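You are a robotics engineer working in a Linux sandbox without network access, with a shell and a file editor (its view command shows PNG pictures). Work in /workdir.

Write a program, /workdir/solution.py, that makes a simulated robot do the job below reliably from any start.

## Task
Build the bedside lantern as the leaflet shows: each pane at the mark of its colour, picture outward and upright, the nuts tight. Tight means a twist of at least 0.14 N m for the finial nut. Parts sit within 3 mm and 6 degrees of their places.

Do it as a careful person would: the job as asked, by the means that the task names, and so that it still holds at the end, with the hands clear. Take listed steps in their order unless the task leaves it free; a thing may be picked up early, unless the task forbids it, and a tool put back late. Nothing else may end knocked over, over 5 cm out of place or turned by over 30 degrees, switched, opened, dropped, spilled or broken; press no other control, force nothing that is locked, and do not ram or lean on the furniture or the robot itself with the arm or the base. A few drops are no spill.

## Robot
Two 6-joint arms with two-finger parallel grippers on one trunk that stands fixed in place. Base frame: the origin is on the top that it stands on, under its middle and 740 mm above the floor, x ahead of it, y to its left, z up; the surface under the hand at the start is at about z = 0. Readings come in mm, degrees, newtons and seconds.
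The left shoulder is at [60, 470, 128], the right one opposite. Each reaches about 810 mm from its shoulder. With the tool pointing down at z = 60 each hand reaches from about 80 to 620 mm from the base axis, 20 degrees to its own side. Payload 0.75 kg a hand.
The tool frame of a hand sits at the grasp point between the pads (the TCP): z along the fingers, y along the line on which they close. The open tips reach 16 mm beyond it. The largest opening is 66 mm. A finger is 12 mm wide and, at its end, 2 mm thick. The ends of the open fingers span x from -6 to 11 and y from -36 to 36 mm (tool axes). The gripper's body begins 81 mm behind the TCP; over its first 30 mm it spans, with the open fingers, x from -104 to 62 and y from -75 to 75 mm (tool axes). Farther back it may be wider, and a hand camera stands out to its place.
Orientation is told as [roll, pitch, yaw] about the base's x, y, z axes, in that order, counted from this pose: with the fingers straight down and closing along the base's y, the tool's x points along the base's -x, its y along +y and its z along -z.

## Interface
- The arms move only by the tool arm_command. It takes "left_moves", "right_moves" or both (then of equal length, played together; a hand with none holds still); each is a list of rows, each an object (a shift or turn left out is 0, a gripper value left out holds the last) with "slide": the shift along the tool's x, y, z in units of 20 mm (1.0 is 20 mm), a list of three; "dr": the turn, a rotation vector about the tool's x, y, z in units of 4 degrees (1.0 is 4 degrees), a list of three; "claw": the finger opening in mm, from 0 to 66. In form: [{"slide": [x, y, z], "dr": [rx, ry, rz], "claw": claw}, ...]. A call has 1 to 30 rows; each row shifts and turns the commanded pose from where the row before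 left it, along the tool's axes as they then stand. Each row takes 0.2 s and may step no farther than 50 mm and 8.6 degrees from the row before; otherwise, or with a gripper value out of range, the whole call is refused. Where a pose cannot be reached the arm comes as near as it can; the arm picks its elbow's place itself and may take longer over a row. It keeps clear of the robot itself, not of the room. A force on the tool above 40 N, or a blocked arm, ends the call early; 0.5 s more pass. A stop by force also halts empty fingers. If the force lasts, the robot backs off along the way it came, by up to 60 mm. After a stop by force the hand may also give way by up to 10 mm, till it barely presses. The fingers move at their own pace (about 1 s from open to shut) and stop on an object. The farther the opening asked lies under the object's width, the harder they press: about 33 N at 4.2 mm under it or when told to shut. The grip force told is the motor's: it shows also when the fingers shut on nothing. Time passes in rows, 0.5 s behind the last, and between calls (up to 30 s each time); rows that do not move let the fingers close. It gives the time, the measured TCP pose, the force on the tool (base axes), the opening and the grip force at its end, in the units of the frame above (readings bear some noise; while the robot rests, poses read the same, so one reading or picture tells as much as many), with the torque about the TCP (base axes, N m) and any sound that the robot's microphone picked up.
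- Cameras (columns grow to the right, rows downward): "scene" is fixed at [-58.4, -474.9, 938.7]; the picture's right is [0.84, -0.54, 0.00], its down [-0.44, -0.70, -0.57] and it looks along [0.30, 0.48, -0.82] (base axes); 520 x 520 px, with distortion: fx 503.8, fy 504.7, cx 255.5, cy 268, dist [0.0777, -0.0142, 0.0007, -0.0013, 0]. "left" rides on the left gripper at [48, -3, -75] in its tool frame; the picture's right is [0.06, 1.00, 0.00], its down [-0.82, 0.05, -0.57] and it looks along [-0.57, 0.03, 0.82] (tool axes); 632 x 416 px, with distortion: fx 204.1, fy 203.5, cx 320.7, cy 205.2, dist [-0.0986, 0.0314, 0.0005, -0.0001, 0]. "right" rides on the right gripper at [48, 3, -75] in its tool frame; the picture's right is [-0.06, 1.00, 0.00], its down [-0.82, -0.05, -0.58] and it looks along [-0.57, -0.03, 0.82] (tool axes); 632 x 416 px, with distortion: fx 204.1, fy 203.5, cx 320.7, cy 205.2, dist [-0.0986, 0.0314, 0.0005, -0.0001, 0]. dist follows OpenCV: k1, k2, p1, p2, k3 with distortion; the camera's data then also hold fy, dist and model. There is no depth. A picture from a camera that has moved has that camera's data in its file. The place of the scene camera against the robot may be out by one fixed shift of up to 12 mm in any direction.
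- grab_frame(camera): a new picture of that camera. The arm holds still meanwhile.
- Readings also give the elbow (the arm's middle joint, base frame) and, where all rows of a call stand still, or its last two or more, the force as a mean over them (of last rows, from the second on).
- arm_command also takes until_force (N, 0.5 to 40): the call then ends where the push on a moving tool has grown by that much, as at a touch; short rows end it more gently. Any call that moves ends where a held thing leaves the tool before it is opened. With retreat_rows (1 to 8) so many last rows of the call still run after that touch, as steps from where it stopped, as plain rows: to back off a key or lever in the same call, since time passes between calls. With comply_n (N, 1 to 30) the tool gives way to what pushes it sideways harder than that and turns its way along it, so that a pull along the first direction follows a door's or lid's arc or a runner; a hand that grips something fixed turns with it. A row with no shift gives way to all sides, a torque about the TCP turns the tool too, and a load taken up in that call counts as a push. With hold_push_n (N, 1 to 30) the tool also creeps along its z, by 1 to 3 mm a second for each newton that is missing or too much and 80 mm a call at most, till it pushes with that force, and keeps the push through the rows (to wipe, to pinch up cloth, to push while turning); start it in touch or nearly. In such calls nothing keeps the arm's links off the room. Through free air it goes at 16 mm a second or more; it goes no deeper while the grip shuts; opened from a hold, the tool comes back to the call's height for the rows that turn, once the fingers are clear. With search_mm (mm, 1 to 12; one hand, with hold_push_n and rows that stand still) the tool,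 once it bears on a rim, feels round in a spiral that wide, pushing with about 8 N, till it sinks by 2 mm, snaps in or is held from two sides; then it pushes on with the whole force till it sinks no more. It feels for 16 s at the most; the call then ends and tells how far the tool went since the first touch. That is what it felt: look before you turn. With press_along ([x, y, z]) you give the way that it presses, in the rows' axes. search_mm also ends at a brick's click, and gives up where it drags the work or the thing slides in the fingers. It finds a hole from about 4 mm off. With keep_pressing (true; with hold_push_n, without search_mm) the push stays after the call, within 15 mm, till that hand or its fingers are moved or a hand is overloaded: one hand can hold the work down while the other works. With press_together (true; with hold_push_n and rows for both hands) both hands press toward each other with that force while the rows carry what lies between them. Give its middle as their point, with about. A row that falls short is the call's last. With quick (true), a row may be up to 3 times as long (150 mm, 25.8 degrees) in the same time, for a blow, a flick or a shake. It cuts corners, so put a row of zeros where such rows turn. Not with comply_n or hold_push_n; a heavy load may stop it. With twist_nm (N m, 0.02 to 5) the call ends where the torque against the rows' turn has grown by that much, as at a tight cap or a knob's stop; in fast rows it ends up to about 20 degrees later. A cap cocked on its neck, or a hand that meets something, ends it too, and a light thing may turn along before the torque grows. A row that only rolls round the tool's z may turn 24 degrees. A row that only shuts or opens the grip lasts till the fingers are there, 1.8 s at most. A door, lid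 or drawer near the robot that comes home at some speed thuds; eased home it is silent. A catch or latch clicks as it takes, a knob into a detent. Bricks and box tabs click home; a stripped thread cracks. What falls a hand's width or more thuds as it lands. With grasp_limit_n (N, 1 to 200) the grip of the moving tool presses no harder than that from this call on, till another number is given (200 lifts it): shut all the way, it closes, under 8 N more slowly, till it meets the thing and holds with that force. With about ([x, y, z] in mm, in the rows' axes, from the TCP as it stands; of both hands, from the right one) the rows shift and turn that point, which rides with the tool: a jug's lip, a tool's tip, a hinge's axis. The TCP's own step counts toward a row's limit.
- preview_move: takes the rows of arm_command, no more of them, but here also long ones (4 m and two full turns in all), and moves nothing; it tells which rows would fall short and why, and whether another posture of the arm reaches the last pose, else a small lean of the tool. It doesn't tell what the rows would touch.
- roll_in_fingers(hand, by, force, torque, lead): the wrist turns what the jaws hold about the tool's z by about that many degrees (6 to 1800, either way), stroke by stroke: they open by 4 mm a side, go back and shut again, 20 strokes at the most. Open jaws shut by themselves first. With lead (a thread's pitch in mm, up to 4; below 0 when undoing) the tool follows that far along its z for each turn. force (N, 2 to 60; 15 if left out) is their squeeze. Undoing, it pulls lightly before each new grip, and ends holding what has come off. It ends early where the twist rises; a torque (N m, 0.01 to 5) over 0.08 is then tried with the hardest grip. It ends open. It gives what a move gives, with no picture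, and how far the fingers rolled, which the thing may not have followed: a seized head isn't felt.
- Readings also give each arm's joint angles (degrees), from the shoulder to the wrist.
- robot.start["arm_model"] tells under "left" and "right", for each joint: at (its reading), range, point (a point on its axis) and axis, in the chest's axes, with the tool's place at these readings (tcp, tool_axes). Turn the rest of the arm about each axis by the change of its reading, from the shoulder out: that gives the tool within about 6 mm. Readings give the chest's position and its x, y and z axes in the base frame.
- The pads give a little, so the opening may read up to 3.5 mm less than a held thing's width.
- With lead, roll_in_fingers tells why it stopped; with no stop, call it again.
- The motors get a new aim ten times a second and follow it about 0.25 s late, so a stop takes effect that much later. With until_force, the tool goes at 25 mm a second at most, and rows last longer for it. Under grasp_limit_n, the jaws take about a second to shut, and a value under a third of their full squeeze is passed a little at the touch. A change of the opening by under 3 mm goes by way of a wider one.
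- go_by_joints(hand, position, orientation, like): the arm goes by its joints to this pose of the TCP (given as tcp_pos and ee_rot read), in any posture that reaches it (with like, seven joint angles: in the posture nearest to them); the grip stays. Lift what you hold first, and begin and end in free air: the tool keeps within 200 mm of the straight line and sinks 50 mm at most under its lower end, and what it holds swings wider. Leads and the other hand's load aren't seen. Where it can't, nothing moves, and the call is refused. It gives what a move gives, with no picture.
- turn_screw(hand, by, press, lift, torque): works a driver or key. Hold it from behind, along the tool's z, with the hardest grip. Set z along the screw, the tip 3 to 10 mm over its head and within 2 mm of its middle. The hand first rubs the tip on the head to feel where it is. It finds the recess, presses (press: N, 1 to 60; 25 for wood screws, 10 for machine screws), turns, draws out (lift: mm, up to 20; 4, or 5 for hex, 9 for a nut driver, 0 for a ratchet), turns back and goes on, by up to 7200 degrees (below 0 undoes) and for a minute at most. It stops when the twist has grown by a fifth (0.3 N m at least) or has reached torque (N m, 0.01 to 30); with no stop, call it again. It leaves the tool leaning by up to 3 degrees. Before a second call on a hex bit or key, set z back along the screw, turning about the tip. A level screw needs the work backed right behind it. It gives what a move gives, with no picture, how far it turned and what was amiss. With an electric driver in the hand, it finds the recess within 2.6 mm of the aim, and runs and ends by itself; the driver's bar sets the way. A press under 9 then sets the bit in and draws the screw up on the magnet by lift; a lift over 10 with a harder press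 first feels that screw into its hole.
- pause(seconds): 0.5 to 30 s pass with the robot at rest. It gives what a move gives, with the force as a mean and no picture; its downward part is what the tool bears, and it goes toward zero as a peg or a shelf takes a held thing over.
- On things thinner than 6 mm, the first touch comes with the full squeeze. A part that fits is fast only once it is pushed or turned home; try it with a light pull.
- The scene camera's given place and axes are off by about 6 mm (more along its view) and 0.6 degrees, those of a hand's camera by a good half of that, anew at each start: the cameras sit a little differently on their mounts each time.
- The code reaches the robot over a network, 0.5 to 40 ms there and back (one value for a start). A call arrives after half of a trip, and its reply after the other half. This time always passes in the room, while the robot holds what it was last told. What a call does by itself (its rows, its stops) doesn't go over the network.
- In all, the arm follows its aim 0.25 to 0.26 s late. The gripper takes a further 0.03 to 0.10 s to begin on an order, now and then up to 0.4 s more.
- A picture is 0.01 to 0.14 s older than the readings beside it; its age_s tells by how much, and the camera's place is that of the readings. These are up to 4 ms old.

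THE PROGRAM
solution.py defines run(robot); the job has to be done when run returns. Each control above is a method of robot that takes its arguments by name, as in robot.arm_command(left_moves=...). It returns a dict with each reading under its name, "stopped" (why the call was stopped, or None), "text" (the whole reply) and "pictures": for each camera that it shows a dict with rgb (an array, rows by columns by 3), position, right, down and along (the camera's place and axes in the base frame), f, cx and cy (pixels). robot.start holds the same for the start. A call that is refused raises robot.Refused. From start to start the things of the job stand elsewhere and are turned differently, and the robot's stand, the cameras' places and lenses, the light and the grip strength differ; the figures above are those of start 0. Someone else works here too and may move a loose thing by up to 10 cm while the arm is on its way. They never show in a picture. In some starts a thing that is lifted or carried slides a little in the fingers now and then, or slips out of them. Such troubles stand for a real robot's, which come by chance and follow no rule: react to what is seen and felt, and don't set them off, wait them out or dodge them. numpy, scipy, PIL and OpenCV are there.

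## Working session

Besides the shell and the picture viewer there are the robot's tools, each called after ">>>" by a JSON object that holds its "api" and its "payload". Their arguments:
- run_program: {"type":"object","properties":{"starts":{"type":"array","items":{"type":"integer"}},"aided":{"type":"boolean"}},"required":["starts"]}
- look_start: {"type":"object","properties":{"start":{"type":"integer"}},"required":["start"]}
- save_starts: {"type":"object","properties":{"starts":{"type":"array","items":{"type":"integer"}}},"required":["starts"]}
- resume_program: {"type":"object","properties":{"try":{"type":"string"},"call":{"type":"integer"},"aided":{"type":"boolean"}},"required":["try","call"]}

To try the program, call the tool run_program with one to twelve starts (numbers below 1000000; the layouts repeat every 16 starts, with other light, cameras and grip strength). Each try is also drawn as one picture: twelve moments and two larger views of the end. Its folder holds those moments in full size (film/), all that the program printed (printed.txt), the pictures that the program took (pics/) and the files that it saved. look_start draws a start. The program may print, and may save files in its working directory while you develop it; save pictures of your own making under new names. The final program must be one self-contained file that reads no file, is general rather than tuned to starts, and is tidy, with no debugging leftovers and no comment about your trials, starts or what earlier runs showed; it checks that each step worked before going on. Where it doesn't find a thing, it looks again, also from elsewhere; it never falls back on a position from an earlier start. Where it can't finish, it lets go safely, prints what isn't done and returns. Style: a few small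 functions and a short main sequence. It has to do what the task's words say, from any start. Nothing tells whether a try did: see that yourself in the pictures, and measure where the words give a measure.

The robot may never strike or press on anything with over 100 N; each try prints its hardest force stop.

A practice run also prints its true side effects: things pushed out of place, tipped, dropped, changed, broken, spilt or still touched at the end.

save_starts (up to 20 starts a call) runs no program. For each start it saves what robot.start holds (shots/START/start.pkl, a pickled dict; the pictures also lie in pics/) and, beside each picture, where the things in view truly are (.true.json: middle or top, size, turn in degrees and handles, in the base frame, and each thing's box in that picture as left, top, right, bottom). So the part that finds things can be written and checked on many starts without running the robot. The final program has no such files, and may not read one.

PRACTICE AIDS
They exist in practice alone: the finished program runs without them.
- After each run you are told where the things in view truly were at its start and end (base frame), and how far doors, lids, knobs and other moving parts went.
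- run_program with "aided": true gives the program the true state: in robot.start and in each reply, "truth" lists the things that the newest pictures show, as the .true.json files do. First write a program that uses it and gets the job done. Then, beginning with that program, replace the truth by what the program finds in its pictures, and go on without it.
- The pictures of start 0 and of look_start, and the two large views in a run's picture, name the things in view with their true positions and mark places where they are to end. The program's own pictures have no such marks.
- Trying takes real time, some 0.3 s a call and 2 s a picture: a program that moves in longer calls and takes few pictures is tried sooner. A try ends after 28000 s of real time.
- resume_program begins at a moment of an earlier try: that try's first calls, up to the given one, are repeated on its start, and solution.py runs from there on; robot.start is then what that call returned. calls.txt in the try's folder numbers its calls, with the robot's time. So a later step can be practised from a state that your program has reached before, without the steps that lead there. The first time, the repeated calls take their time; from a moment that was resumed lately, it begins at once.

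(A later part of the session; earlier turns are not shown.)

```bash
cd /workdir && cat src/c_vision.py src/d_arm.py
```

```text
# ---------------------------------------------------------------- pictures

def camera_pose(picture):
    result = pose(picture["position"])
    result[:3, :3] = Rotation.from_matrix(np.c_[picture["right"], picture["down"], picture["along"]]).as_matrix()
    return result


class Photo:
    """A picture from a hand's camera, with the arm's reading and the part that its own fingers leave free."""

    def __init__(self, picture, arm):
        self.arm, self.reading, self.gap, self.rgb = arm, arm.reading, arm.gap, picture["rgb"]
        self.angles, self.other_arm = arm.joints.angles, arm.other.body(arm.other.joints.angles, arm.other.gap)
        self.focal = np.array([picture["f"], picture["fy"]])
        self.centre = np.array([picture["cx"], picture["cy"]])
        self.dist = np.array(picture["dist"], float)

    def free(self):
        height, width = self.rgb.shape[:2]
        free = np.pad(np.ones((height - 64, width - 8), np.uint8), ((4, 60), (4, 4)))
        for finger, border in zip(fingers(self.gap), (width, 0)):
            a, b, c, d = self.pixels(moved(inv(self.arm.camera.local), finger))
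            outline = np.int32([[b, a, c, c - (0, 14), (border, c[1] - 22), (border, height), (d[0], height), d]])
            cv2.polylines(cv2.fillPoly(free, outline, 0), outline, True, 0, 7)
        return free

    @functools.lru_cache(4)
    def smoothed(self):
        return cv2.GaussianBlur(np.sqrt(self.rgb.astype(np.float32) + 8) / 5, (0, 0), 0.6)

    @property
    def eye(self):
        return self.arm.tool_at(self.angles) @ self.arm.camera.local

    @contextlib.contextmanager
    def recalled(self):
        """For the while, sets the arm's estimate to where this photo was taken."""
        present = self.arm.reading
        self.arm.follow(self.reading)
        yield
        self.arm.follow(present)

    def pixels(self, points):
        """Where points, given in the camera's axes, lie in the picture."""
        x, y = np.moveaxis(np.clip(points[..., :2] / np.maximum(points[..., 2:], 1e-3), -3, 3), -1, 0)
        k1, k2, p1, p2 = self.dist[:4]
        square = x * x + y * y
        gain = 1 + k1 * square + k2 * square ** 2 + 2 * (p1 * y + p2 * x)
        return np.stack([x * gain + p2 * square, y * gain + p1 * square], -1) * self.focal + self.centre

    def shows(self, points):
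        column, row = np.moveaxis(self.pixels(points).round().astype(int), -1, 0)
        height, width = self.free.shape
        return (self.free[row.clip(0, height - 1), column.clip(0, width - 1)] > 0) & (points[..., 2] > 20)

    def project(self, frame, edges):
        """Pixels and normals of edge samples, their lengths in pixels, and how a step of the frame moves them."""
        points = moved(frame, edges[:, 0])
        pixels = self.pixels(points)
        slope = (self.pixels(points[:, None] + 0.01 * frame[:3, :3].T) - pixels[:, None]) * 100
        along = np.einsum("nk,nkj->nj", edges[:, 1], slope)
        normals = unit(along)[:, ::-1] * (-1, 1)
        across = np.einsum("nkj,nj->nk", slope, normals)
        return pixels, normals, norm(along, axis=1), np.c_[across, np.cross(edges[:, 0], across) * RAD]

    def contrast(self, pixels, normals, reach):
        """Edge strength across each sample, in steps of half a pixel from -reach to reach."""
        offsets = np.arange(-reach - 0.5, reach + 0.6, 0.5)[:, None]
        values = 0
        for side in (-1.2, 0, 1.2):
            where = np.float32((pixels + side * normals[:, ::-1] * (1, -1))[:, None] + offsets * normals[:, None])
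            values += cv2.remap(self.smoothed(), where, None, cv2.INTER_CUBIC, borderMode=cv2.BORDER_REPLICATE) / 3
        return norm(values[:, 2:] - values[:, :-2], axis=-1)


def nearest_edges(strength, reach):
    """Offset in pixels and trust of the best edge in each contrast profile."""
    inner, offsets = strength[:, 1:-1], np.arange(-reach + 0.5, reach, 0.5)
    peaks = (inner >= strength[:, :-2]) & (inner > strength[:, 2:])
    best = (peaks * np.sqrt(inner) * np.exp(-(offsets / reach) ** 2)).argmax(1)
    rows = np.arange(len(best))
    a, b, c = (strength[rows, best + k] for k in range(3))
    trust = peaks[rows, best] * np.clip(b / 0.09 - 0.3, 0, 1)
    return offsets[best] + np.clip(0.25 * (a - c) / np.minimum(a - 2 * b + c, -1e-6), -0.5, 0.5), trust


def coarse_step(views, cov):
    """Random search, within the uncertainty, for the step that lays the edges best on those in the photos."""
    projected = [photo.project(frame, edges[::1 + len(edges) * len(views) // 250]) for photo, frame, edges in views]
    _, _, lengths, slopes = map(np.concatenate, zip(*projected))
    slopes = slopes @ np.linalg.cholesky(cov)
    spread = np.percentile(norm(slopes, axis=1), 70)
    if spread < 0.7:
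        return np.zeros(6)
    reach = int(min(4 * spread + 3, 60))
    strength = np.vstack([view[0].contrast(pixels, normals, reach) for view, (pixels, normals, _, _) in zip(views, projected)])
    strength = strength / (strength + 0.12)
    strength = (strength - cv2.blur(strength, (25, 1))) * np.float32(lengths.clip(0, 3) / lengths.clip(0, 3).sum())[:, None]
    random, best, size = np.random.default_rng(0), np.zeros((1, 6)), 1.2
    while size * spread > 0.25:
        steps = np.vstack([best, best[random.integers(len(best), size=1200)] + size * random.normal(size=(1200, 6))])
        smooth = cv2.GaussianBlur(strength, (25, 1), min(4, 0.5 * size * spread))
        columns = (2 * (steps @ slopes.T + reach) + 0.5).astype(int).clip(0, 4 * reach)
        score = smooth[np.arange(len(slopes)), columns].sum(1) - 0.002 * (steps ** 2).sum(1)
        best, size = steps[np.argsort(-score)[:20]], size * 0.5
    return np.linalg.cholesky(cov) @ best[0]


def fit_edges(photo, frame, edges, cov):
    """The step of the frame that fits the picture, its covariance, and the share of edges that are found."""
    step = coarse_step([(photo, frame, edges)], cov)
    for reach in (3, 2, 2):
        pixels, normals, lengths, slopes = photo.project(nudged(frame, step), edges)
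        offsets, trust = nearest_edges(photo.contrast(pixels, normals, reach), reach)
        wanted, lengths = offsets + slopes @ step, lengths.clip(0, 4) / 4
        for scale in (reach / 2, 0.7, 0.5):
            weights = trust * lengths / (1 + ((slopes @ step - wanted) / scale) ** 2) ** 2 / 0.5 ** 2
            left = inv(inv(cov) + slopes.T @ (slopes * weights[:, None]))
            step = left @ slopes.T @ (weights * wanted)
    return step, left, (trust * lengths)[abs(slopes @ step - wanted) < 0.8].sum() / lengths.sum()


# ---------------------------------------------------------------- the estimate

class Node:
    """A frame that rides on a parent; its small error is six numbers of the filter's state."""

    def __init__(self, scene, parent=None, local=np.eye(4), slack=np.zeros(6), shape=None, name=""):
        self.scene, self.shape, self.name = scene, shape, name
        self.columns = slice(len(scene.cov), len(scene.cov) + 6)
        scene.cov = np.pad(scene.cov, (0, 6))
        scene.nodes.append(self)
        self.put(parent, local, slack)

    def put(self, parent, local, slack, depth=0):
        """Moves the frame to a new parent, on which it is guided for `depth` upward."""
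        self.parent, self.local, self.depth = parent, local, depth
        self.scene.cov[self.columns] = self.scene.cov[:, self.columns] = 0
        self.loosen(slack)

    def loosen(self, slack):
        self.scene.cov[self.columns, self.columns] += np.diag(np.square(slack))

    def correct(self, step):
        self.local = nudged(self.local, step)

    @property
    def world(self):
        return self.local if self.parent is None else self.parent.world @ self.local

    def own_twists(self):
        return adjoint(self.world)

    def twists(self):
        """How each number of the state moves this frame."""
        twists = np.zeros((6, len(self.scene.cov))) if self.parent is None else self.parent.twists()
        twists[:, self.columns] = self.own_twists()
        return twists


class Joints(Node):
    """The joints of an arm, whose true angles lie off the readings by constant amounts."""
    angles = offsets = np.zeros(6)

    def correct(self, step):
        self.offsets = self.offsets + step

    @property
    def world(self):
        return joint_frames(self.parent.world, self.angles + self.offsets)[-1]

    def own_twists(self):
        frames = joint_frames(self.parent.world, self.angles + self.offsets)
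        return np.array([adjoint(frame)[:, 3:] @ axis for frame, (_, axis) in zip(frames, LINKS)]).T


class Scene:
    """All frames, and the covariance of their errors."""

    def __init__(self):
        self.cov, self.nodes = np.zeros((0, 0)), []
        self.fixtures = [(TABLE, pose()), (MAST, pose())]
        self.table, self.board = Node(self), pose()

    def floor(self, point, margin=0):
        """The height of the board or the table under a point."""
        return BOARD_TOP * bool(np.all(abs(moved(inv(self.board), point)[:2]) < BOARD_SIZE / 2 + margin))

    @property
    def things(self):
        return [node for node in self.nodes if node.shape is not None]

    def clearance(self, body, ignored=()):
        """The distance between some placed shapes and all else but the arms."""
        others = [(thing.shape, thing.world) for thing in self.things if thing not in ignored] + self.fixtures
        return min(gap_between(*part, *other) for part in body for other in others)

    def visible_edges(self, photo, thing, frame):
        """The edges that the photo would show of a thing at this pose, with those of all parts mounted on it."""
        eye, seen = photo.eye, []
        parts = [part for part in self.things if thing in (part, part.parent)]
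        placed = [(part.shape, frame @ inv(thing.world) @ part.world) for part in parts]
        for shape, place in placed:
            edges = shape.edges(moved(inv(place), eye[:3, 3]))
            seen.append(np.stack([moved(place, edges[:, 0]), edges[:, 1] @ place[:3, :3].T], 1))
        edges = np.vstack(seen)
        edges = edges[photo.shows(moved(inv(eye), edges[:, 0]))]
        placed += [(other.shape, other.world) for other in self.things if other not in parts]
        for shape, place in placed + photo.other_arm:
            edges = edges[~shape.hides(moved(inv(place), edges[:, 0]), moved(inv(place), eye[:3, 3]))]
        return np.stack([moved(inv(frame), edges[:, 0]), edges[:, 1] @ frame[:3, :3]], 1)

    def relation(self, camera, thing):
        """How the state moves a thing against a camera, and the covariance of that."""
        effect = inv(adjoint(thing.world)) @ (thing.twists() - camera.twists())
        return effect, effect @ self.cov @ effect.T + np.diag(np.square([0.12, 0.12, 0.12, 0.06, 0.06, 0.06]))

    def update(self, camera, thing, step, left):
        """Takes in that the thing, seen from the camera, lies this step away, with this covariance left."""
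        effect, cov = self.relation(camera, thing)
        gain = self.cov @ effect.T @ inv(cov)
        self.cov = self.cov - gain @ (cov - left) @ gain.T
        self.cov = (self.cov + self.cov.T) / 2
        for node in self.nodes:
            node.correct(gain[node.columns] @ step)

    def hint(self, photo, thing, frame, slack):
        """Takes in a rough sighting of the thing."""
        camera, weights = photo.arm.camera, 1 / np.square(slack)
        with photo.recalled():
            left = inv(inv(self.relation(camera, thing)[1]) + np.diag(weights))
            self.update(camera, thing, left @ (weights * unpose(inv(thing.world) @ frame)), left)

    def measure(self, photo, thing, edges=None, needed=0.4):
        """Fits a thing to a photo and, if enough of its edges are found, updates all. None if it is not in view."""
        camera = photo.arm.camera
        edges = self.visible_edges(photo, thing, thing.world) if edges is None else edges
        if len(edges) < 12:
            return None
        step, left, found = fit_edges(photo, inv(camera.world) @ thing.world, edges, self.relation(camera, thing)[1])
        if found >= needed:
            self.update(camera, thing, step, left)
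        return found


# ---------------------------------------------------------------- the arms

REACH_OF_JOINTS = np.array([9, 9, 7, 4, 4, 2])


class Arm:
    """One arm: its calibrated tool and camera, and its motion."""

    def __init__(self, robot, scene, name):
        self.robot, self.scene, self.name = robot, scene, name
        self.side = 1 if name == "left" else -1
        self.root = pose((60, 470 * self.side, 128))
        self.other = self.mount = None
        scene.fixtures.append((ARM_FOOT, self.root))
        self.stand = Node(scene, None, self.root, (4, 2, 1.5, 0.25, 0.25, 0.25))
        self.joints = Joints(scene, self.stand, slack=(0.8, 0.5, 0.5, 2.5, 1.5, 2.5))
        self.tool = Node(scene, self.joints, slack=(0.5, 0.5, 0.7, 0.15, 0.15, 0.15))
        picture = robot.start["pictures"][name]
        self.note(robot.start)
        self.command, self.claw, self.in_step = self.reading, 66, False
        self.camera = Node(scene, self.tool, inv(self.reading) @ camera_pose(picture), (2.5, 2.5, 5, 0.3, 0.3, 0.3))

    def note(self, reply):
        self.reply = reply
        turn = Rotation.from_euler("xyz", reply[self.name + "_ee_rot"], degrees=True).as_rotvec(degrees=True)
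        self.follow(pose(reply[self.name + "_tcp_pos"], turn) @ pose(turn=180 * Y))
        self.gap = reply[self.name + "_finger_gap"]
        self.force, self.twist = np.array(reply[self.name + "_contact_force"]), reply[self.name + "_moment"][2]

    def follow(self, reading):
        angles = joint_angles(self.root, reading)
        if self.joints.angles.any():
            travel = min(norm((angles - self.joints.angles) * (2, 2, 2, 1, 1, 1)) / 150, 1)
            self.tool.loosen(np.array([0.25, 0.25, 0.25, 0.06, 0.06, 0.06]) * math.sqrt(travel))
        self.reading, self.joints.angles = reading, angles

    def solve(self, tool):
        """The joint readings at which the tool truly has this pose."""
        return joint_angles(self.stand.local, tool @ inv(self.tool.local)) - self.joints.offsets

    def tool_at(self, angles):
        return joint_frames(self.stand.local, angles + self.joints.offsets)[-1] @ self.tool.local

    def reaches(self, tool):
        angles = self.solve(tool)
        return bool(np.all((LOWEST <= angles) & (angles <= HIGHEST)))

    def play(self, path, claw=None):
        """Commands a list of joint angles, one for each row."""
        self.claw = self.claw if claw is None else claw
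        for first in range(0, len(path), 30):
            rows = []
            for angles in path[first:first + 30]:
                goal = joint_frames(self.root, angles)[-1]
                step, self.command = unpose(inv(self.command) @ goal), goal
                rows.append({"slide": list(step[:3] / 20), "dr": list(step[3:] / 4), "claw": self.claw})
            self.note(self.robot.arm_command(**{self.name + "_moves": rows}))
            if self.reply["stopped"]:
                self.command, self.in_step = self.reading, False
                return False
        return True

    def get_in_step(self):
        """After a stop the robot's own aim is known only roughly; an absolute move sets it anew."""
        turn = Rotation.from_matrix((self.command @ pose(turn=180 * Y))[:3, :3]).as_euler("xyz", degrees=True)
        with contextlib.suppress(self.robot.Refused):
            self.note(self.robot.go_by_joints(hand=self.name, position=list(self.command[:3, 3]), orientation=list(turn),
                                              like=self.reply[self.name + "_joint angles"]))
            self.in_step = True

    @property
    def held(self):
        return [thing for thing in self.scene.things if thing.parent is self.tool]

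    @property
    def aim(self):
        return joint_angles(self.root, self.command)

    def rows(self, waypoints, pace):
        """Joint angles, row by row, through the waypoints at about this many mm a row, with a soft start and stop."""
        fine = [self.aim]
        for goal in waypoints:
            fine += list(np.linspace(fine[-1], goal, 2 + int(abs(goal - fine[-1]).max() / 3))[1:])
        frames = [joint_frames(self.root, angles)[-1] for angles in fine]
        steps = np.array([unpose(inv(a) @ b) for a, b in zip(frames, frames[1:])])
        cost = np.r_[0, np.cumsum(np.maximum(norm(steps[:, :3], axis=1) / pace, norm(steps[:, 3:], axis=1) / 8) + 1e-6)]
        speed = np.ones(1) if cost[-1] <= 0.5 else np.r_[0.5, np.ones(max(math.ceil(cost[-1] - 1), 0)), 0.5]
        marks = np.cumsum(speed) / speed.sum() * cost[-1]
        return list(np.array([np.interp(marks, cost, column) for column in np.array(fine).T]).T)

    def body(self, angles, claw):
        frames = joint_frames(self.stand.local, angles + self.joints.offsets)
        tool = frames[-1] @ self.tool.local
        return [(jaws(round(claw)), tool), (HOUSING, tool), (ARM_TUBE, frames[3])]

    def clearance(self, angles, claw, alone=False):
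        """The distance between the arm, with what it holds, and all else."""
        body = self.body(angles, claw) + [(thing.shape, self.tool_at(angles) @ thing.local) for thing in self.held]
        other = [] if alone else self.other.body(self.other.joints.angles, self.other.gap)
        return min([self.scene.clearance(body, self.held)] + [gap_between(*a, *b) - 25 for a in body for b in other])

    def raised(self, tool, height):
        """This pose higher up, drawn in toward the shoulder as far as the reach demands."""
        inward = unit((self.root[:3, 3] - tool[:3, 3]) * (1, 1, 0))
        poses = (shifted(tool, height * Z + step * inward) for step in range(0, 200, 10))
        return next(filter(self.reaches, poses), tool)

    def route(self, tool, claw):
        """Joint waypoints of a clear way to this pose, or None."""
        start, goal = self.joints.angles, self.solve(tool)
        needed = min(14, self.clearance(start, claw) - 1.5, max(self.clearance(goal, claw) - 1.5, 2))
        if self.clearance(goal, claw) < 3:
            return None
        lifts = sorted(itertools.product((0, 40, 90, 160, 240), repeat=2), key=sum)
        detours = [[], [self.solve(self.home)]]
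        for detour, (first, last) in itertools.product(detours, lifts):
            way = [start, self.solve(self.raised(self.tool.world, first)), *detour, self.solve(self.raised(tool, last)), goal]
            steps = [q for a, b in zip(way, way[1:]) for q in np.linspace(a, b, 2 + int(norm((b - a) * REACH_OF_JOINTS) / 20))]
            if all(self.clearance(q, claw) > needed for q in steps[3::4] + steps):
                return way[1:]
        return None

    def travel(self, tool, claw=None):
        """By a clear way to a true tool pose, with no regard to the arm's sag."""
        if not self.in_step:
            self.get_in_step()
        way = self.route(tool, max(self.gap, claw or 0))
        if way is None and self.other.park():
            way = self.route(tool, max(self.gap, claw or 0))
        if way is None:
            raise Mishap(f"the {self.name} arm finds no clear way")
        path = self.rows(way, 35)
        if not self.play(path + path[-1:], claw):
            raise Mishap(f"the {self.name} arm was stopped on its way")

    @property
    def home(self):
        return pointing((150, 290 * self.side, 270), -62 * self.side)

    def park(self):
        """Goes home. Tells whether it had to move."""
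        away = norm(self.tool.world - self.home) > 40
        if away:
            self.travel(self.home)
        return away

    def slide(self, tool):
        """On a straight line to a true tool pose, with the command as far ahead of the joints as it is now."""
        lead, start = self.aim - self.joints.angles, self.tool.world
        count = 1 + int(norm(tool[:3, 3] - start[:3, 3]) / 15)
        line = [self.solve(between(start, tool, (k + 1) / count)) + lead for k in range(count)]
        return self.play(self.rows(line, 12))

    def steer(self, point, target):
        """Swings a point of the tool over a target from the wrist alone, whose light joints stick the least."""
        for _ in range(5):
            tool = self.tool.world
            error, wrist = (target - moved(tool, point)) * (1, 1, 0), moved(tool, -HAND * Z)
            if norm(error) < 0.6:
                return
            lever = moved(tool, point) - wrist
            self.slide(pose(wrist, np.cross(lever, error) / (lever @ lever) / RAD) @ pose(-wrist) @ tool)

    def roll(self, angle):
        """Turns the last joint alone."""
        start = self.aim
        return self.play(np.linspace(start, np.r_[start[:5], angle], 2 + int(abs(angle - start[5]) / 22.5))[1:])

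    def grip(self, claw):
        self.play([self.aim] * 3, claw)

    def photo(self):
        picture = self.robot.grab_frame(camera=self.name)["pictures"][self.name]
        if self.mount is None:
            self.mount = inv(self.reading) @ camera_pose(picture)
        self.follow(camera_pose(picture) @ inv(self.mount))
        return Photo(picture, self)
```

```bash
cd /workdir && cat src/e_look.py src/f_plan.py
```

```text
# ---------------------------------------------------------------- looking

def look(photo, things=None):
    """Updates the estimate from a photo. Gives the share of edges found for each thing in view."""
    eye, scene = photo.eye[:3, 3], photo.arm.scene
    things = things or [thing for thing in scene.things if thing.parent not in scene.things and thing.shape.radius > 50]
    ranges = {thing: norm(thing.world[:3, 3] - eye) / thing.shape.radius for thing in things}
    with photo.recalled():
        found = {thing: scene.measure(photo, thing) for thing in sorted(things, key=ranges.get) if ranges[thing] < 28}
    return {thing: share for thing, share in found.items() if share is not None}


def measure_mount(photo):
    """Finds the camera's place on the gripper from the outline of the open fingers."""
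    shares = np.linspace(0.05, 0.95, 12)[:, None]
    edges = np.vstack([np.stack([finger[a] + shares * (finger[b] - finger[a]), 0 * shares + (finger[b] - finger[a]) / 12], 1)
                       for finger in fingers(photo.gap) for a, b in ((0, 2), (1, 3), (0, 1))])
    return photo.arm.scene.measure(photo, photo.arm.tool, edges, 0.6)


def gaze(arm, target, azimuth, dip, distance, roll=0):
    """The tool pose at which the camera sees the target in the free part of its picture."""
    turn = pointing((0, 0, 0), azimuth, 90 - dip)
    eye = target - distance * turn[:3, 2]
    turn = turn @ pose(turn=roll * Z) @ pose(turn=10 * Y)
    return shifted(turn, eye - turn[:3, :3] @ arm.camera.local[:3, 3])


def best_fit(photo, thing, guesses, slack):
    """Fits the thing from each of several poses. Gives the largest share of edges found, and that fit's pose."""
    eye, fits = photo.eye, [(0, guesses[0])]
    for guess in guesses:
        edges = thing.scene.visible_edges(photo, thing, guess)
        if len(edges) >= 12:
            step, _, found = fit_edges(photo, inv(eye) @ guess, edges, np.diag(np.square(slack)))
            fits.append((found, nudged(guess, step)))
    return max(fits, key=lambda fit: fit[0])


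# ---------------------------------------------------------------- finding things by their colours

CELL = 3
GRID = np.stack(np.meshgrid(np.arange(-60, 680, CELL), np.arange(-560, 640, CELL), 0, indexing="ij"), -1)[:, :, 0]
MARKS = ("green", "blue", "red", "yellow")
COLOURS = {  # hue, its tolerance, least saturation, least and greatest brightness against the surroundings
    "green": (112, 30, 0.25, 0.25, 9), "blue": (218, 25, 0.2, 0.25, 9), "red": (5, 12, 0.5, 0.6, 9),
    "yellow": (44, 10, 0.55, 0.7, 9), "wood": (16, 16, 0.22, 0.08, 0.85), "brass": (41, 9, 0.55, 0.15, 9)}

POSTS_IN_JIG = [pose((-120, 140 + 66 * k, BOARD_TOP)) for k in range(4)]
PANES_IN_JIG = [pose((x, y, BOARD_TOP), -1.5 * Y) @ pose(turn=180 * Z) for x in (-20, 100) for y in (170, 305)]
FRAME_IN_JIG = pose((65, -205, 21))
RACKS = Shape([moved(place, box((-8, -45, 0), (8, 45, 16))) for place in PANES_IN_JIG]
              + [moved(FRAME_IN_JIG, box((-75, -75, -12), (75, 75, -6)))], spacing=20)
POST_PLACES = np.array([place[:3, 3] for place in POSTS_IN_JIG])

PATTERNS = {  # colour, height, weight, and the points where to look for it
    BASE: [(colour, BOARD_TOP + BASE_TOP, weight, moved(pose(turn=90 * k * Z), points)) for k, colour in enumerate(MARKS)
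           for weight, points in ((0.25, box((68, -15, 0), (72, 15, 0))[::2]), (-0.25, [(45, 0, 0), (95, 0, 0)]))],
    BOARD: [("wood", 29, 0.5, circle(57, 0, 8, FRAME_IN_JIG[:2, 3])), ("wood", 29, -0.25, circle(12, 0, 4, FRAME_IN_JIG[:2, 3])),
            ("wood", 29, -0.25, circle(105, 0, 8, FRAME_IN_JIG[:2, 3])),
            ("wood", 110, 0.5, POST_PLACES), ("wood", 110, -0.5, POST_PLACES + 33 * Y)],
    ROOF: [("wood", 16, 0.6, circle(42, 0, 4)), ("wood", 16, -0.6, circle(62, 0, 8)), ("brass", 40, 0.5, circle(3, 0, 4))],
    CANDLE: [("white", 38, 2, circle(11, 0, 8)), ("white", 38, -2, circle(34, 0, 12))],
    FRAME: [("wood", 20, 1, circle(57, 0, 8)), ("wood", 20, -0.5, circle(12, 0, 4)), ("wood", 20, -0.5, circle(105, 0, 8))],
    POST: [("wood", height, weight, circle(radius, 0, 4)) for height in (60, 110) for weight, radius in ((0.5, 4), (-0.5, 30))],
    NUT: [("brass", 15, 1, circle(4, 0, 4)), ("brass", 15, -1, circle(24, 0, 8))],
}
PATTERN_YAWS = {BASE: range(0, 360, 6), BOARD: range(-10, 11, 2), ROOF: range(0, 90, 10), FRAME: range(0, 90, 6)}


def coloured(photo, colour):
    """How much each pixel has of this colour."""
    hue, saturation, value = cv2.split(cv2.cvtColor(photo.rgb.astype(np.float32), cv2.COLOR_RGB2HSV))
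    value = value / np.percentile(value[photo.free > 0], 80)
    if colour == "white":
        return np.float32(value * (1 - saturation)).clip(0.5)
    middle, tolerance, least, darkest, brightest = COLOURS[colour]
    return np.float32((abs((hue - middle + 180) % 360 - 180) < tolerance) & (saturation > least)
                      & (darkest < value) & (value < brightest))


def plan_view(photos, colour, height):
    """For each cell of the grid, how much of this colour the photos show at this height over it."""
    total, views = 0.03 * (colour == "white"), 0.05
    for photo in photos:
        points = moved(inv(photo.eye), GRID + height * Z)
        weight = photo.shows(points) * np.minimum(1, (380 / norm(points, axis=-1)) ** 3)
        total += weight * cv2.remap(coloured(photo, colour), np.float32(photo.pixels(points)), None, cv2.INTER_LINEAR)
        views += weight
    view = np.float32(total / views)
    return cv2.GaussianBlur(cv2.dilate(view, np.ones((3, 3))) if colour in MARKS else view, (0, 0), 0.8)


def spot(photos, shape, penalty=0):
    """The score and the pose on the table at which a shape's pattern of colours fits the photos best."""
    views = {(colour, height): None for colour, height, _, _ in PATTERNS[shape]}
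    views = {key: plan_view(photos, *key) for key in views}
    options = []
    for yaw in PATTERN_YAWS.get(shape, [0]):
        score = sum(weight / len(points) * np.roll(views[colour, height], -cells, (0, 1))
                    for colour, height, weight, points in PATTERNS[shape]
                    for cells in (moved(pose(turn=yaw * Z), points)[:, :2] / CELL).round().astype(int)) - penalty
        cell = np.unravel_index(score.argmax(), score.shape)
        options.append((score[cell], pose(GRID[cell], yaw * Z)))
    return max(options, key=lambda option: option[0])


def taken(scene, sought=None):
    """The cells of the grid on which other things stand."""
    placed = [(thing.shape, thing.world) for thing in scene.things if sought not in (thing, thing.parent)] + scene.fixtures
    return sum(shape.distances(moved(inv(place), GRID + 20 * Z)) < 10 for shape, place in placed) > 0


# ---------------------------------------------------------------- taking stock

SURVEY = (  # for the right arm: the point looked at, azimuth, dip, distance and roll
    (280, 20, 65, 50, 380, 0), (280, 20, 90, 45, 380, 60), (280, 20, 45, 48, 380, 80), (280, 10, 42, 55, 380, 0),
    (280, 20, 65, 42, 400, -70), (280, 20, 95, 50, 380, -50), (280, -40, 65, 65, 330, 0), (140, -60, 100, 65, 340, 0),
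    (420, -230, 30, 65, 330, 0), (430, -400, 5, 65, 330, 0), (250, -330, 40, 85, 320, 0))
PANE_HUES = {"green": 90, "blue": 200, "red": 22, "yellow": 47}


def survey(arms):
    """Photos of the whole table from both hands."""
    photos = []
    for arm in arms:
        arm.other.park()
        for x, y, azimuth, dip, distance, roll in SURVEY:
            with contextlib.suppress(Mishap):
                arm.travel(gaze(arm, (x, -arm.side * y, 20), -arm.side * azimuth, dip, distance, -arm.side * roll), 66)
                photos.append(arm.photo())
                measure_mount(photos[-1])
    return photos


def find_base(photos, base):
    """Finds the base by its four marks, and ties each photo that shows it well to it."""
    sightings = sorted(((*spot([photo], BASE), photo) for photo in photos), key=lambda sighting: -sighting[0])
    base.put(base.scene.table, shifted(sightings[0][1], BOARD_TOP * Z), (40, 40, 3, 2, 2, 10))
    tied = 0
    for _, rough, photo in sightings[:16]:
        found, frame = best_fit(photo, base, [shifted(rough, BOARD_TOP * Z)], (6, 6, 12, 3, 3, 3))
        if found > 0.65:
            base.scene.hint(photo, base, frame, (2, 2, 3, 1, 1, 1))
            look(photo)
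            tied += 1
    return tied >= 2


def pane_hue(photos, pane):
    """The usual hue along the border of a pane's face."""
    face = np.array([(0, y, z) for y in (-38, 38) for z in range(35, 110, 10)] + [(0, y, 105) for y in range(-30, 31, 10)])
    pixels = []
    for photo in photos:
        points, eye = moved(pane.world, face), photo.eye
        for other in pane.scene.things:
            if other is not pane:
                points = points[~other.shape.hides(moved(inv(other.world), points), moved(inv(other.world), eye[:3, 3]))]
        points = moved(inv(eye), points)
        columns, rows = photo.pixels(points[photo.shows(points)]).round().astype(int).T
        pixels += list(photo.rgb[rows, columns])
    return np.median((cv2.cvtColor(np.float32([pixels]), cv2.COLOR_RGB2HSV)[0, :, 0] + 40) % 360) - 40


def find_jig(photos, scene):
    """Finds the board on which the posts, the panes and the top frame stand ready, and tells the panes apart."""
    score, board = spot(photos, BOARD)
    if score < 0.4:
        raise Failure("the posts and the top frame are not to be seen")
    jig = Node(scene, scene.table, board, (4, 4, 0.3, 0.05, 0.05, 1))
    posts = [Node(scene, jig, place, (1, 1, 0.3, 0.3, 0.3, 1), POST, "post") for place in POSTS_IN_JIG]
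    panes = [Node(scene, jig, place, (1, 1, 0.3, 0.3, 1, 1), PANE, "pane") for place in PANES_IN_JIG]
    frame = Node(scene, jig, FRAME_IN_JIG, (1, 1, 0.3, 0.3, 0.3, 1), FRAME, "top frame")
    for photo in photos:
        look(photo)
    scene.board = jig.world
    scene.fixtures += [(shape, jig.world) for shape in (BOARD, RACKS, LEAFLET)]
    hues = {pane: pane_hue(photos, pane) for pane in panes}
    panes = min(itertools.permutations(panes),
                key=lambda order: sum((hues[pane] - PANE_HUES[colour]) ** 2 for pane, colour in zip(order, MARKS)))
    for pane, colour in zip(panes, MARKS):
        pane.name = colour + " pane"
    return posts, panes, frame


def find_loose(photos, scene, shape, name):
    place = spot(photos, shape, taken(scene))[1]
    return Node(scene, scene.table, shifted(place, scene.floor(place[:3, 3]) * Z), ASKEW, shape, name)


def photos_of(arm, target, distance):
    """Photos of a point from up to three sides."""
    outward, photos = heading(target - arm.root[:3, 3]), []
    for turn in (-50, 50, 0):
        for share, back, dip in itertools.product((1, 0.5), (0, 50, 120), (50, 65, 35, 80) if turn else (70, 55, 40, 85)):
            view = gaze(arm, target, outward + turn * share, dip, distance + back)
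            if arm.reaches(view) and arm.clearance(arm.solve(view), 66, alone=True) > 20:
                arm.travel(view, 66)
                photos.append(arm.photo())
                break
    return photos


def joint_fit(photos, thing, frame, slack):
    """Fits the thing to several photos at once. Gives the mean share of edges found, and the pose."""
    for share in (1, 0.6, 0.3):
        views = [(photo, inv(photo.eye) @ frame, thing.scene.visible_edges(photo, thing, frame)) for photo in photos]
        views = [view for view in views if len(view[2]) >= 12]
        if len(views) < 2:
            return 0, frame
        frame = nudged(frame, coarse_step(views, np.diag(np.square(slack) * share ** 2)))
    return np.mean([best_fit(view[0], thing, [frame], (0.6, 0.6, 0.6, 0.3, 0.3, 0.3))[0] for view in views]), frame


def lying(height, lean, middle):
    return [pose(height * Z, yaw * Z) @ pose(turn=lean * Y) @ pose(-middle * Z) for yaw in range(0, 360, 20)]


LEVEL, ASKEW = (3, 3, 3, 0.3, 0.3, 6), (5, 5, 5, 7, 7, 6)
TURNED = [pose(turn=yaw * Z) for yaw in range(0, 90, 15)]
STANDING = {CANDLE: [pose()], NUT: [pose()], ROOF: TURNED, FRAME: TURNED, POST: TURNED}
FALLEN = {CANDLE: lying(19, 90, 20), NUT: lying(10, 116, 9)}


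def inspect(arms, thing):
    """Looks closely at the thing's supposed place, and finds how it stands or lies there. Tells if it is there."""
    shape, middle = thing.shape, moved(thing.world, thing.shape.middle)
    arm = min(arms, key=lambda arm: norm(middle - arm.root[:3, 3]))
    photos = photos_of(arm, middle, 150 + shape.radius)
    ground = pose((*middle[:2], moved(thing.world, shape.points)[:, 2].min()))
    standing = [ground @ attitude for attitude in STANDING.get(shape, ())]
    guesses = [thing.world, *standing, *(ground @ attitude for attitude in FALLEN.get(shape, ()))]
    fits = [(*joint_fit(photos, thing, guess, ASKEW), 0) for guess in guesses]
    fits += [(*joint_fit(photos, thing, guess, LEVEL), 0.07) for guess in standing]
    found, frame, level = max(fits, key=lambda fit: fit[0] + fit[2])
    if found < 0.48:
        return False
    near = norm(frame[:3, 3] - thing.world[:3, 3]) < 5
    thing.put(thing.parent, inv(thing.parent.world) @ frame, np.divide(LEVEL if level else ASKEW, 3), thing.depth * near)
    for photo in photos:
        look(photo, [thing])
    return True


def locate(arms, thing):
    """Finds the thing where it is supposed to be or, failing that, anywhere on the table."""
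    if inspect(arms, thing):
        return
    scene = thing.scene
    photos, barred = survey(arms), taken(scene, thing)
    for _ in range(3 if thing.shape in PATTERNS else 0):
        place = spot(photos, thing.shape, barred)[1]
        thing.put(scene.table, shifted(place, scene.floor(place[:3, 3]) * Z), ASKEW)
        if inspect(arms, thing):
            return
        barred |= norm(GRID - place[:3, 3], axis=-1) < 30
    raise Failure(f"the {thing.name} is not to be found")


# ---------------------------------------------------------------- planning how to carry a part

PAD = np.array([3, 0, 11])


class Grasp:
    """A way to hold a part: the tool's pose in the part's frame, and the width between the fingers."""

    def __init__(self, point, yaw, lean, width, cost=0, pad=PAD):
        self.tool = pointing(point, yaw, lean) @ pose(-pad)
        self.width, self.opening, self.cost = width, min(width + 18, 66), abs(lean) + cost


def leans(*angles):
    return [sign * angle for angle in angles for sign in (1, -1)]


GRASPS = {
    POST: [Grasp((0, 0, 85), 0, lean, 22) for lean in (0, *leans(10, 20, 30, 40), 50)],
    PANE: [Grasp((0, aside, 85), yaw, lean, 3, abs(aside))
           for yaw in (90, 270) for lean in (0, *leans(10, 20, 30, 40)) for aside in (0, 15, -15)],
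    FRAME: [Grasp((54.5, 0, 3), yaw, lean, 41) for yaw in (90, 270) for lean in (0, *leans(10, 20, 30))],
    NUT: [Grasp((0, 0, 9), 0, 0, 19.5, pad=9.5 * Z),
          *(Grasp((0, 0, 8.5), 0, lean, 19.5, pad=PAD + 2 * Z) for lean in leans(20, 40, 70, 90, 116, 140))],
    CANDLE: [Grasp((0, 0, 18), 0, 0, 38), *(Grasp((0, 0, 21), 0, lean, 38) for lean in leans(20, 40, 50, 70, 90, 115))],
    ROOF: [Grasp((0, 0, 35), yaw, lean, 12) for yaw in range(0, 90, 15) for lean in (0, *leans(15, 30))],
}
SYMMETRY = {POST: 4, PANE: 1, FRAME: 4, NUT: 24, CANDLE: 24, ROOF: 4}


class Place:
    """A pose on a parent where a part can rest. For `depth` above it the part is guided."""

    def __init__(self, parent, local, depth=0, plumb=False):
        self.parent, self.local, self.depth, self.plumb = parent, local, depth, plumb

    def above(self, height):
        return self.parent.world @ shifted(self.local, height * Z)

    def turned(self, angle):
        return Place(self.parent, self.local @ pose(turn=angle * Z), self.depth, self.plumb)


def strain(arm, tool):
    """How awkward a pose is for the arm; infinite if it is out of reach."""
    angles = arm.solve(tool)
    room = np.minimum(angles - LOWEST, HIGHEST - angles)
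    return np.inf if room.min() < 0 else np.clip((20, 20, 30, 100, 15, 80) - room, 0, None) @ (1, 1, 1.2, 0.3, 1, 0.2)


def easiest_hold(thing, arm, grasp, place):
    """The least effort of holding the thing at a place, and the place turned as the part's symmetry allows for that."""
    options, best = [], (np.inf, place)
    for angle in range(0, 360, 360 // SYMMETRY[thing.shape]) if not (place.plumb and grasp.cost) else ():
        turned = place.turned(angle)
        effort = strain(arm, turned.above(0) @ grasp.tool)
        if effort < np.inf:
            top = turned.above(place.depth + 35) @ grasp.tool
            unwound = 0.6 * (arm.solve(top)[5] - LOWEST[5]) if place.plumb and thing.shape is NUT else 0
            options.append((effort + strain(arm, top) + unwound, turned))
    for effort, turned in sorted(options, key=lambda option: option[0]):
        if effort >= best[0]:
            break
        tips, *body = arm.body(arm.solve(turned.above(0) @ grasp.tool), grasp.opening)
        body += arm.body(arm.solve(turned.above(45) @ grasp.tool), grasp.opening)[1:]
        if thing.scene.clearance([tips], [thing]) > 0 and (room := thing.scene.clearance(body, [thing])) > 5:
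            best = min(best, (effort + 6 * max(18 - room, 0), turned), key=lambda option: option[0])
    return best


def plan(arms, thing, seats, stops):
    """Arm, grasp, start and end of the first leg of the easiest way to a seat, by way of two stops at most."""
    hold = functools.lru_cache(None)(functools.partial(easiest_hold, thing))
    start, ends = Place(thing.parent, thing.local, thing.depth), dict.fromkeys(seats, 0)
    ways = list(itertools.product(arms, GRASPS[thing.shape]))
    for stage in range(3):
        legs = [(rest + way[1].cost + hold(*way, start)[0] + hold(*way, end)[0], way, end)
                for way in ways if hold(*way, start)[0] < np.inf for end, rest in ends.items()]
        effort, way, end = min(legs, key=lambda leg: leg[0], default=(np.inf, None, None))
        if effort < np.inf:
            return (*way, hold(*way, start)[1], hold(*way, end)[1], stage == 0)
        onward = {way: way[1].cost + min((rest + hold(*way, end)[0] for end, rest in ends.items()), default=np.inf) for way in ways}
        ends = {stop: min((rest + hold(*way, stop)[0] for way, rest in onward.items() if rest < np.inf), default=np.inf)
                for stop in stops if stage < 2}
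        ends = {stop: rest for stop, rest in ends.items() if rest < np.inf}
    raise Failure(f"no arm can bring the {thing.name} to its place")


def free_spots(thing):
    """Places on the board and the table where the thing can be set down for a new grip."""
    scene, room, spots = thing.scene, thing.shape.radius + 12, []
    others = [(other.shape, inv(other.world)) for other in scene.things if other is not thing]
    others += [(shape, inv(place)) for shape, place in scene.fixtures if shape not in (TABLE, BOARD)]
    for column, row in itertools.product(range(1, 12), range(-9, 10)):
        point = np.array([40 * column, 40 * row, 25])
        if (scene.floor(point, room) == scene.floor(point, -room)
                and all(shape.distances(moved(frame, point)) > room for shape, frame in others)):
            ground = pose((*point[:2], scene.floor(point) + 1))
            fallen = FALLEN.get(thing.shape, [])[::3] if tilt(thing.world) > 60 and column % 2 and row % 2 else []
            spots += [Place(scene.table, ground @ attitude) for attitude in (pose(), *fallen)]
    return spots
```

```bash
cd /workdir && cat src/g_handle.py src/h_steps.py
```

```text
# ---------------------------------------------------------------- picking and placing

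def check_hold(arm, thing, grasp):
    """Measures how the thing sits in the fingers, where it may have slid or swung."""
    if abs(arm.gap + 1.2 - grasp.width) > min(grasp.width / 2, 4):
        raise Mishap(f"the {thing.name} is not between the fingers")
    photo, pad = arm.photo(), arm.tool.world @ pose(PAD)
    down = unit(-pad[2, :3] * (1, 0, 1))
    guesses = [pad @ pose(slide * down, swing * Y) @ inv(pad) @ thing.world
               for slide in range(-5, min(30, int(thing.shape.radius)), 5) for swing in (0, 6, -6)]
    found, frame = best_fit(photo, thing, guesses, (1.5, 1.5, 2, 1.5, 1.5, 1.5))
    thing.put(arm.tool, inv(arm.tool.world) @ frame if found > 0.4 else thing.local, (1, 1, 1, 1, 1, 1.5))
    look(photo, [thing])


def height_over_pads(thing, tool):
    return moved(thing.world, thing.shape.points)[:, 2].max() - moved(tool, PAD)[2]


def carry(arm, thing, place, height):
    """Slides the held thing to a height over its place, and gives the height at which it is then."""
    arm.slide(place.above(height) @ inv(thing.local))
    return moved(inv(place.parent.world), thing.world[:3, 3])[2] - place.local[2, 3]


def draw_out(arm, thing, place, height):
    """Lifts the held thing straight out of its guides."""
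    for step in (6, 14, 25, *range(45, int(place.depth) + 10, 25)):
        if height < step < place.depth + 10:
            carry(arm, thing, place, step)
    carry(arm, thing, place, place.depth + 35)


def pick(arm, thing, grasp, place):
    """Takes the thing from its place and lifts it clear."""
    def hand(height):
        return shifted(thing.world @ grasp.tool, height * Z)

    thing.put(place.parent, place.local, (1, 1, 1, 0.7, 0.7, 1), place.depth)
    top = height_over_pads(thing, hand(0))
    arm.travel(hand(top + 45), grasp.opening)
    for height in (top + 25, top + 10, 8):
        if height != top + 10:
            photo = arm.photo()
            look(photo)
            if look(photo, [thing]).get(thing, 1) < 0.3:
                raise Mishap(f"the {thing.name} is not where it was")
        arm.slide(hand(height))
    for _ in range(3):
        arm.slide(hand(0))
        if abs(arm.tool.world[2, 3] - hand(0)[2, 3]) < 1.5:
            break
    arm.steer(PAD, moved(hand(0), PAD))
    arm.grip(0)
    place.local = thing.local
    thing.put(arm.tool, inv(arm.tool.world) @ thing.world, (1, 1.5, 1, 1.5, 1.5, 2))
    draw_out(arm, thing, place, 0)
    check_hold(arm, thing, grasp)


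def watch(arm, target, poses):
    """Brings the idle arm's camera to where it sees the target from the side, clear of the other arm's poses."""
    busy = [part for tool in poses for part in arm.other.body(arm.other.solve(tool), 66)]
    azimuths = (-45, -60, -90, -120) if arm.side > 0 else (135, 120, 45, 60, 90)
    for azimuth, distance, dip in itertools.product(azimuths, (220, 280, 340), (20, 35)):
        view = gaze(arm, target, azimuth, dip, distance)
        if (arm.reaches(view) and min(gap_between(*a, *b) for a in arm.body(arm.solve(view), 66) for b in busy) > 45
                and arm.clearance(arm.solve(view), 66) > 20 and arm.route(view, 66)):
            return arm.travel(view, 66)


def observe(arm, thing, place):
    """Looks from both hands at the thing, at the base it is meant for, and at the parts around its seat."""
    base = place.parent
    if base.shape is None:
        return
    base.loosen((1, 1, 0.1, 0.05, 0.05, 0.5))
    parts = [part for part in arm.scene.things if part.parent is base and norm(part.local[:2, 3] - place.local[:2, 3]) < 85]
    if max(look(viewer.photo(), [base, *parts, thing]).get(base, 0) for viewer in (arm, arm.other)) < 0.3:
        raise Mishap("the base is not where it was")


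def lower(arm, thing, place):
    """Lowers the held thing step by step from just above its guides, till it is home or meets with resistance."""
    depth = int(place.depth)
    steps = [depth - 2, depth - 6, *range(depth - 30, 15, -25), 8, 3, 0, -2]
    for height in sorted({step for step in steps if -2 <= step < depth}, reverse=True):
        pushed = 0
        while (excess := carry(arm, thing, place, height) - max(height, 0)) > 2.5:
            pushed += excess
            if pushed > 9 or arm.reply["stopped"]:
                return


def set_down(arm, thing, grasp, place):
    """Brings the held thing to rest at a place, and sees that it is home."""
    def hand(height):
        return place.above(height) @ inv(thing.local)

    depth = place.depth
    if place.parent.shape is BASE and place.local[2, 3] + depth + 35 < ROD_TOP:
        arm.travel(arm.raised(hand(depth + 35), 110))
        observe(arm, thing, place)
    arm.travel(hand(depth + 35))
    check_hold(arm, thing, grasp)
    if depth:
        poses = [hand(height) @ pose(turn=roll * Z) for height in (0, depth / 2, depth + 35)
                 for roll in range(0, 360, 45 if thing.shape is NUT else 360)]
        watch(arm.other, place.above(depth + 15)[:3, 3], poses)
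    for _ in range(4):
        for height in (22, 14, 8, 4, 2):
            if height in (22, 8, 2):
                observe(arm, thing, place)
            carry(arm, thing, place, depth + height)
        arm.steer(thing.local[:3, 3], place.above(depth)[:3, 3])
        lower(arm, thing, place)
        check_hold(arm, thing, grasp)
        observe(arm, thing, place)
        offset = unpose(inv(place.above(0)) @ thing.world)
        height = moved(inv(place.parent.world), thing.world[:3, 3])[2] - place.local[2, 3]
        if height < 2.5 and (norm(offset[:2]) < 2.5 or not depth):
            return
        draw_out(arm, thing, place, height)
        check_hold(arm, thing, grasp)
    raise Mishap(f"the {thing.name} does not go in")


def release(arm, thing, grasp, place):
    """Lets go and draws the hand away."""
    arm.grip(grasp.width + 14)
    if thing.parent is arm.tool:
        thing.put(place.parent, place.local, (0.5, 0.5, 1, 0.4, 0.4, 1.5), place.depth)
    for height in (10, height_over_pads(thing, arm.tool.world) + 25):
        arm.slide(shifted(arm.tool.world, height * Z))


def back_off(arm, thing, grasp, start):
    """After a mishap: puts the thing back if it is still held, and frees the hand."""
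    if thing.parent is arm.tool and arm.gap > grasp.width / 2 - 0.5:
        arm.slide(shifted(arm.tool.world, 30 * Z))
        set_down(arm, thing, grasp, start)
    release(arm, thing, grasp, start)


def bring(arms, base, thing, seats, stops=(), finish=None):
    """Mounts the thing on one of the seats, with new grips at stops as needed, and tries again after a mishap."""
    for _ in range(7):
        if thing.parent is thing.scene.table:
            locate(arms, thing)
        spots = free_spots(thing) if thing.shape in (CANDLE, NUT, ROOF) else []
        arm, grasp, start, end, last = plan(arms, thing, seats, [*stops, *spots])
        try:
            arm.other.park()
            pick(arm, thing, grasp, start)
            set_down(arm, thing, grasp, end)
            if last and finish:
                finish(arm, thing, grasp, end)
            release(arm, thing, grasp, end)
            if last:
                return end
        except Mishap as mishap:
            print(f"Trying again: {mishap}.")
            back_off(arm, thing, grasp, start)
            locate(arms, base)
            if thing.parent is not thing.scene.table:
                locate(arms, thing)
    raise Failure(f"the {thing.name} could not be mounted")


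# ---------------------------------------------------------------- the steps of the leaflet

SIDES = [pose(turn=90 * k * Z) for k in range(4)]
FRAME_SEAT, NUT_SINK, THREAD, TIGHT = SOCKET + POST_HEIGHT, 3.5, 0.87, 0.22
FRAME_TOP = FRAME_SEAT + FRAME_HEIGHT
SLAB = Shape([box((-80, -80, 5), (80, 80, BASE_TOP))], spacing=10)


def work_site(arms, base):
    """The nearest place to which the base can slide so that it stands firm and an arm can turn each nut."""
    scene = base.scene

    def drawback(shift):
        rods = moved(shifted(base.world, shift), np.vstack(fourfold([(PITCH, PITCH, 0)])))
        reach = max(min(norm((rod - arm.root[:3, 3])[:2]) for arm in arms) for rod in rods)
        overhang = (abs(moved(inv(scene.board), rods)[:, :2]) - BOARD_SIZE / 2).max()
        return max(reach - 505, 0) + 2 * max(overhang + 10, 0) + 0.05 * norm(shift) + 4 * shift.any()

    def room(shift):
        others = [thing for thing in scene.things if base not in (thing, thing.parent) and thing.parent is not arms[0].tool
                  and thing.parent is not arms[1].tool]
        return min(gap_between(SLAB, shifted(base.world, shift), thing.shape, thing.world) for thing in others)

    shifts = [np.array([x, y, 0]) for x in range(-160, 161, 8) for y in range(-96, 97, 8)]
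    return next(base.world[:3, 3] + shift for shift in sorted(shifts, key=drawback) if not shift.any()
                or all(room(share * shift) > min(18, room(0 * shift) - 1 + 15 * share) for share in np.linspace(1, 0.1, 7)))


def slide_base(arm, candle, grasp, seat):
    """Slides the base to the work site by the seated candle."""
    base = seat.parent
    site = work_site((arm, arm.other), base)
    for _ in range(30):
        way, before = (site - base.world[:3, 3]) * (1, 1, 0), candle.world[:3, 3]
        if norm(way) < 6:
            return
        arm.other.park()
        offset = unpose(inv(seat.above(0)) @ candle.world)
        if norm(offset[:2]) > 4:
            draw_out(arm, candle, seat, 0)
            set_down(arm, candle, grasp, seat)
            continue
        level = candle.world[2, 3] - seat.above(0)[2, 3] - (offset[2] > 1.5) * 1.5
        arm.slide(shifted(seat.above(0), unit(way) * min(norm(way), 12) + level * Z) @ inv(candle.local))
        base.local = shifted(base.local, (candle.world[:3, 3] - before) * (1, 1, 0))
        base.loosen((3, 3, 1, 1, 1, 2))
        look(arm.photo(), [base, candle])
    raise Mishap("the base does not slide")


def tighten(arm, nut, grasp, seat):
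    """Turns the nut down in strokes of the last joint, with a new grip between them, till it resists."""
    base, twists, turned = seat.parent, [], 0
    for _ in range(12):
        while arm.aim[5] < 159:
            extra = np.array(twists[-3:]) - np.median(twists or 0)
            step = min(5 if np.any(extra > 0.08) else 18, 160 - arm.aim[5])
            if not arm.roll(arm.aim[5] + step) or arm.gap < 12:
                raise Mishap("the nut has slipped from the fingers")
            turned += step
            twists.append(arm.twist)
            if len(twists) > 20 and min(twists[-2:]) - np.median(twists) > TIGHT:
                nut.put(base, shifted(seat.local, (FRAME_TOP - seat.local[2, 3]) * Z), (0.3, 0.3, 0.5, 0.3, 0.3, 1))
                return
        arm.grip(36)
        nut.put(base, shifted(seat.local, (1.3 - min(turned / 360 * THREAD, 5.8)) * Z), (0.4, 0.4, 0.7, 0.5, 0.5, 1))
        arm.roll(-160)
        base.loosen((1.5, 1.5, 0.1, 0.05, 0.05, 1))
        look(arm.photo(), [base, nut])
        for _ in range(3):
            error = FRAME_TOP + 19.5 - moved(inv(base.world), arm.tool.world[:3, 3])[2]
            if abs(error) > 1.2:
                arm.slide(shifted(arm.tool.world, error * Z))
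        arm.steer((1, 0, 10), nut.world[:3, 3])
        arm.grip(0)
    raise Failure("a nut turns without getting tight")


def farthest_first(arm, seats):
    return sorted(seats, key=lambda seat: -norm(seat.above(0)[:3, 3] - arm.root[:3, 3]))


def mount_candle(arms, base, candle):
    bring(arms, base, candle, [Place(base, pose(SOCKET * Z), BASE_TOP - SOCKET, plumb=True)], finish=slide_base)


def mount_posts(arms, base, posts):
    rods = farthest_first(arms[0], [Place(base, side @ pose((PITCH, PITCH, SOCKET)), ROD_TOP - SOCKET) for side in SIDES])
    for index, post in enumerate(posts):
        bring(arms, base, post, [rods[index]], rods[index + 1:])


def mount_panes(arms, base, panes):
    panes = {Place(base, side @ pose((PITCH, 0, BASE_TOP)), FRAME_SEAT - BASE_TOP): pane for side, pane in zip(SIDES, panes)}
    slots = farthest_first(arms[0], panes)
    for index, slot in enumerate(slots):
        bring(arms, base, panes[slot], [slot], slots[index + 1:])


def mount_frame(arms, base, frame):
    bring(arms, base, frame, [Place(base, pose(FRAME_SEAT * Z), ROD_TOP - FRAME_SEAT)])


def mount_nuts(arms, base, nuts):
    rods = [Place(base, side @ pose((PITCH, PITCH, ROD_TOP - NUT_SINK)), NUT_SINK, plumb=True) for side in SIDES]
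    ledges = [Place(base, side @ pose((PITCH + 3, 0, FRAME_TOP + 1))) for side in SIDES]
    for nut in nuts:
        done = bring(arms, base, nut, rods, ledges, tighten)
        rods = [rod for rod in rods if norm(rod.local[:3, 3] - done.local[:3, 3]) > 1]


def mount_roof(arms, base, roof):
    bring(arms, base, roof, [Place(base, pose((FRAME_TOP - 6) * Z), 6)])


def take_stock(arms):
    """Finds the base and, in the leaflet's order, the parts for each step."""
    scene = arms[0].scene
    base, photos = Node(scene, scene.table, pose((0, 0, -500)), shape=BASE, name="base"), []
    for _ in range(2):
        photos += survey(arms)
        if find_base(photos, base):
            break
    else:
        raise Failure("the base is not to be found")
    posts, panes, frame = find_jig(photos, scene)
    roof, candle = find_loose(photos, scene, ROOF, "roof"), find_loose(photos, scene, CANDLE, "candle")
    nuts = [find_loose(photos, scene, NUT, "nut") for _ in SIDES]
    return base, (candle, posts, panes, frame, nuts, roof)


STEPS = {"candle": mount_candle, "posts": mount_posts, "panes": mount_panes, "top frame": mount_frame,
         "nuts": mount_nuts, "roof": mount_roof}


def wake(robot):
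    """Both arms, raised clear of whatever may stand on the table."""
    scene = Scene()
    arms = [Arm(robot, scene, name) for name in ("left", "right")]
    for arm, other in (arms, arms[::-1]):
        arm.other = other
        arm.slide(arm.raised(arm.tool.world, max(0, 260 - arm.tool.world[2, 3])))
    return arms


def run(robot):
    arms, to_do = wake(robot), list(STEPS)
    try:
        base, parts = take_stock(arms)
        for (name, step), part in zip(STEPS.items(), parts):
            step(arms, base, part)
            to_do.remove(name)
        print("The lantern is built.")
    except Failure as failure:
        print(f"Stopped: {failure}. Not done: {', '.join(to_do)}.")
    for arm in arms:
        with contextlib.suppress(Mishap):
            arm.park()
```

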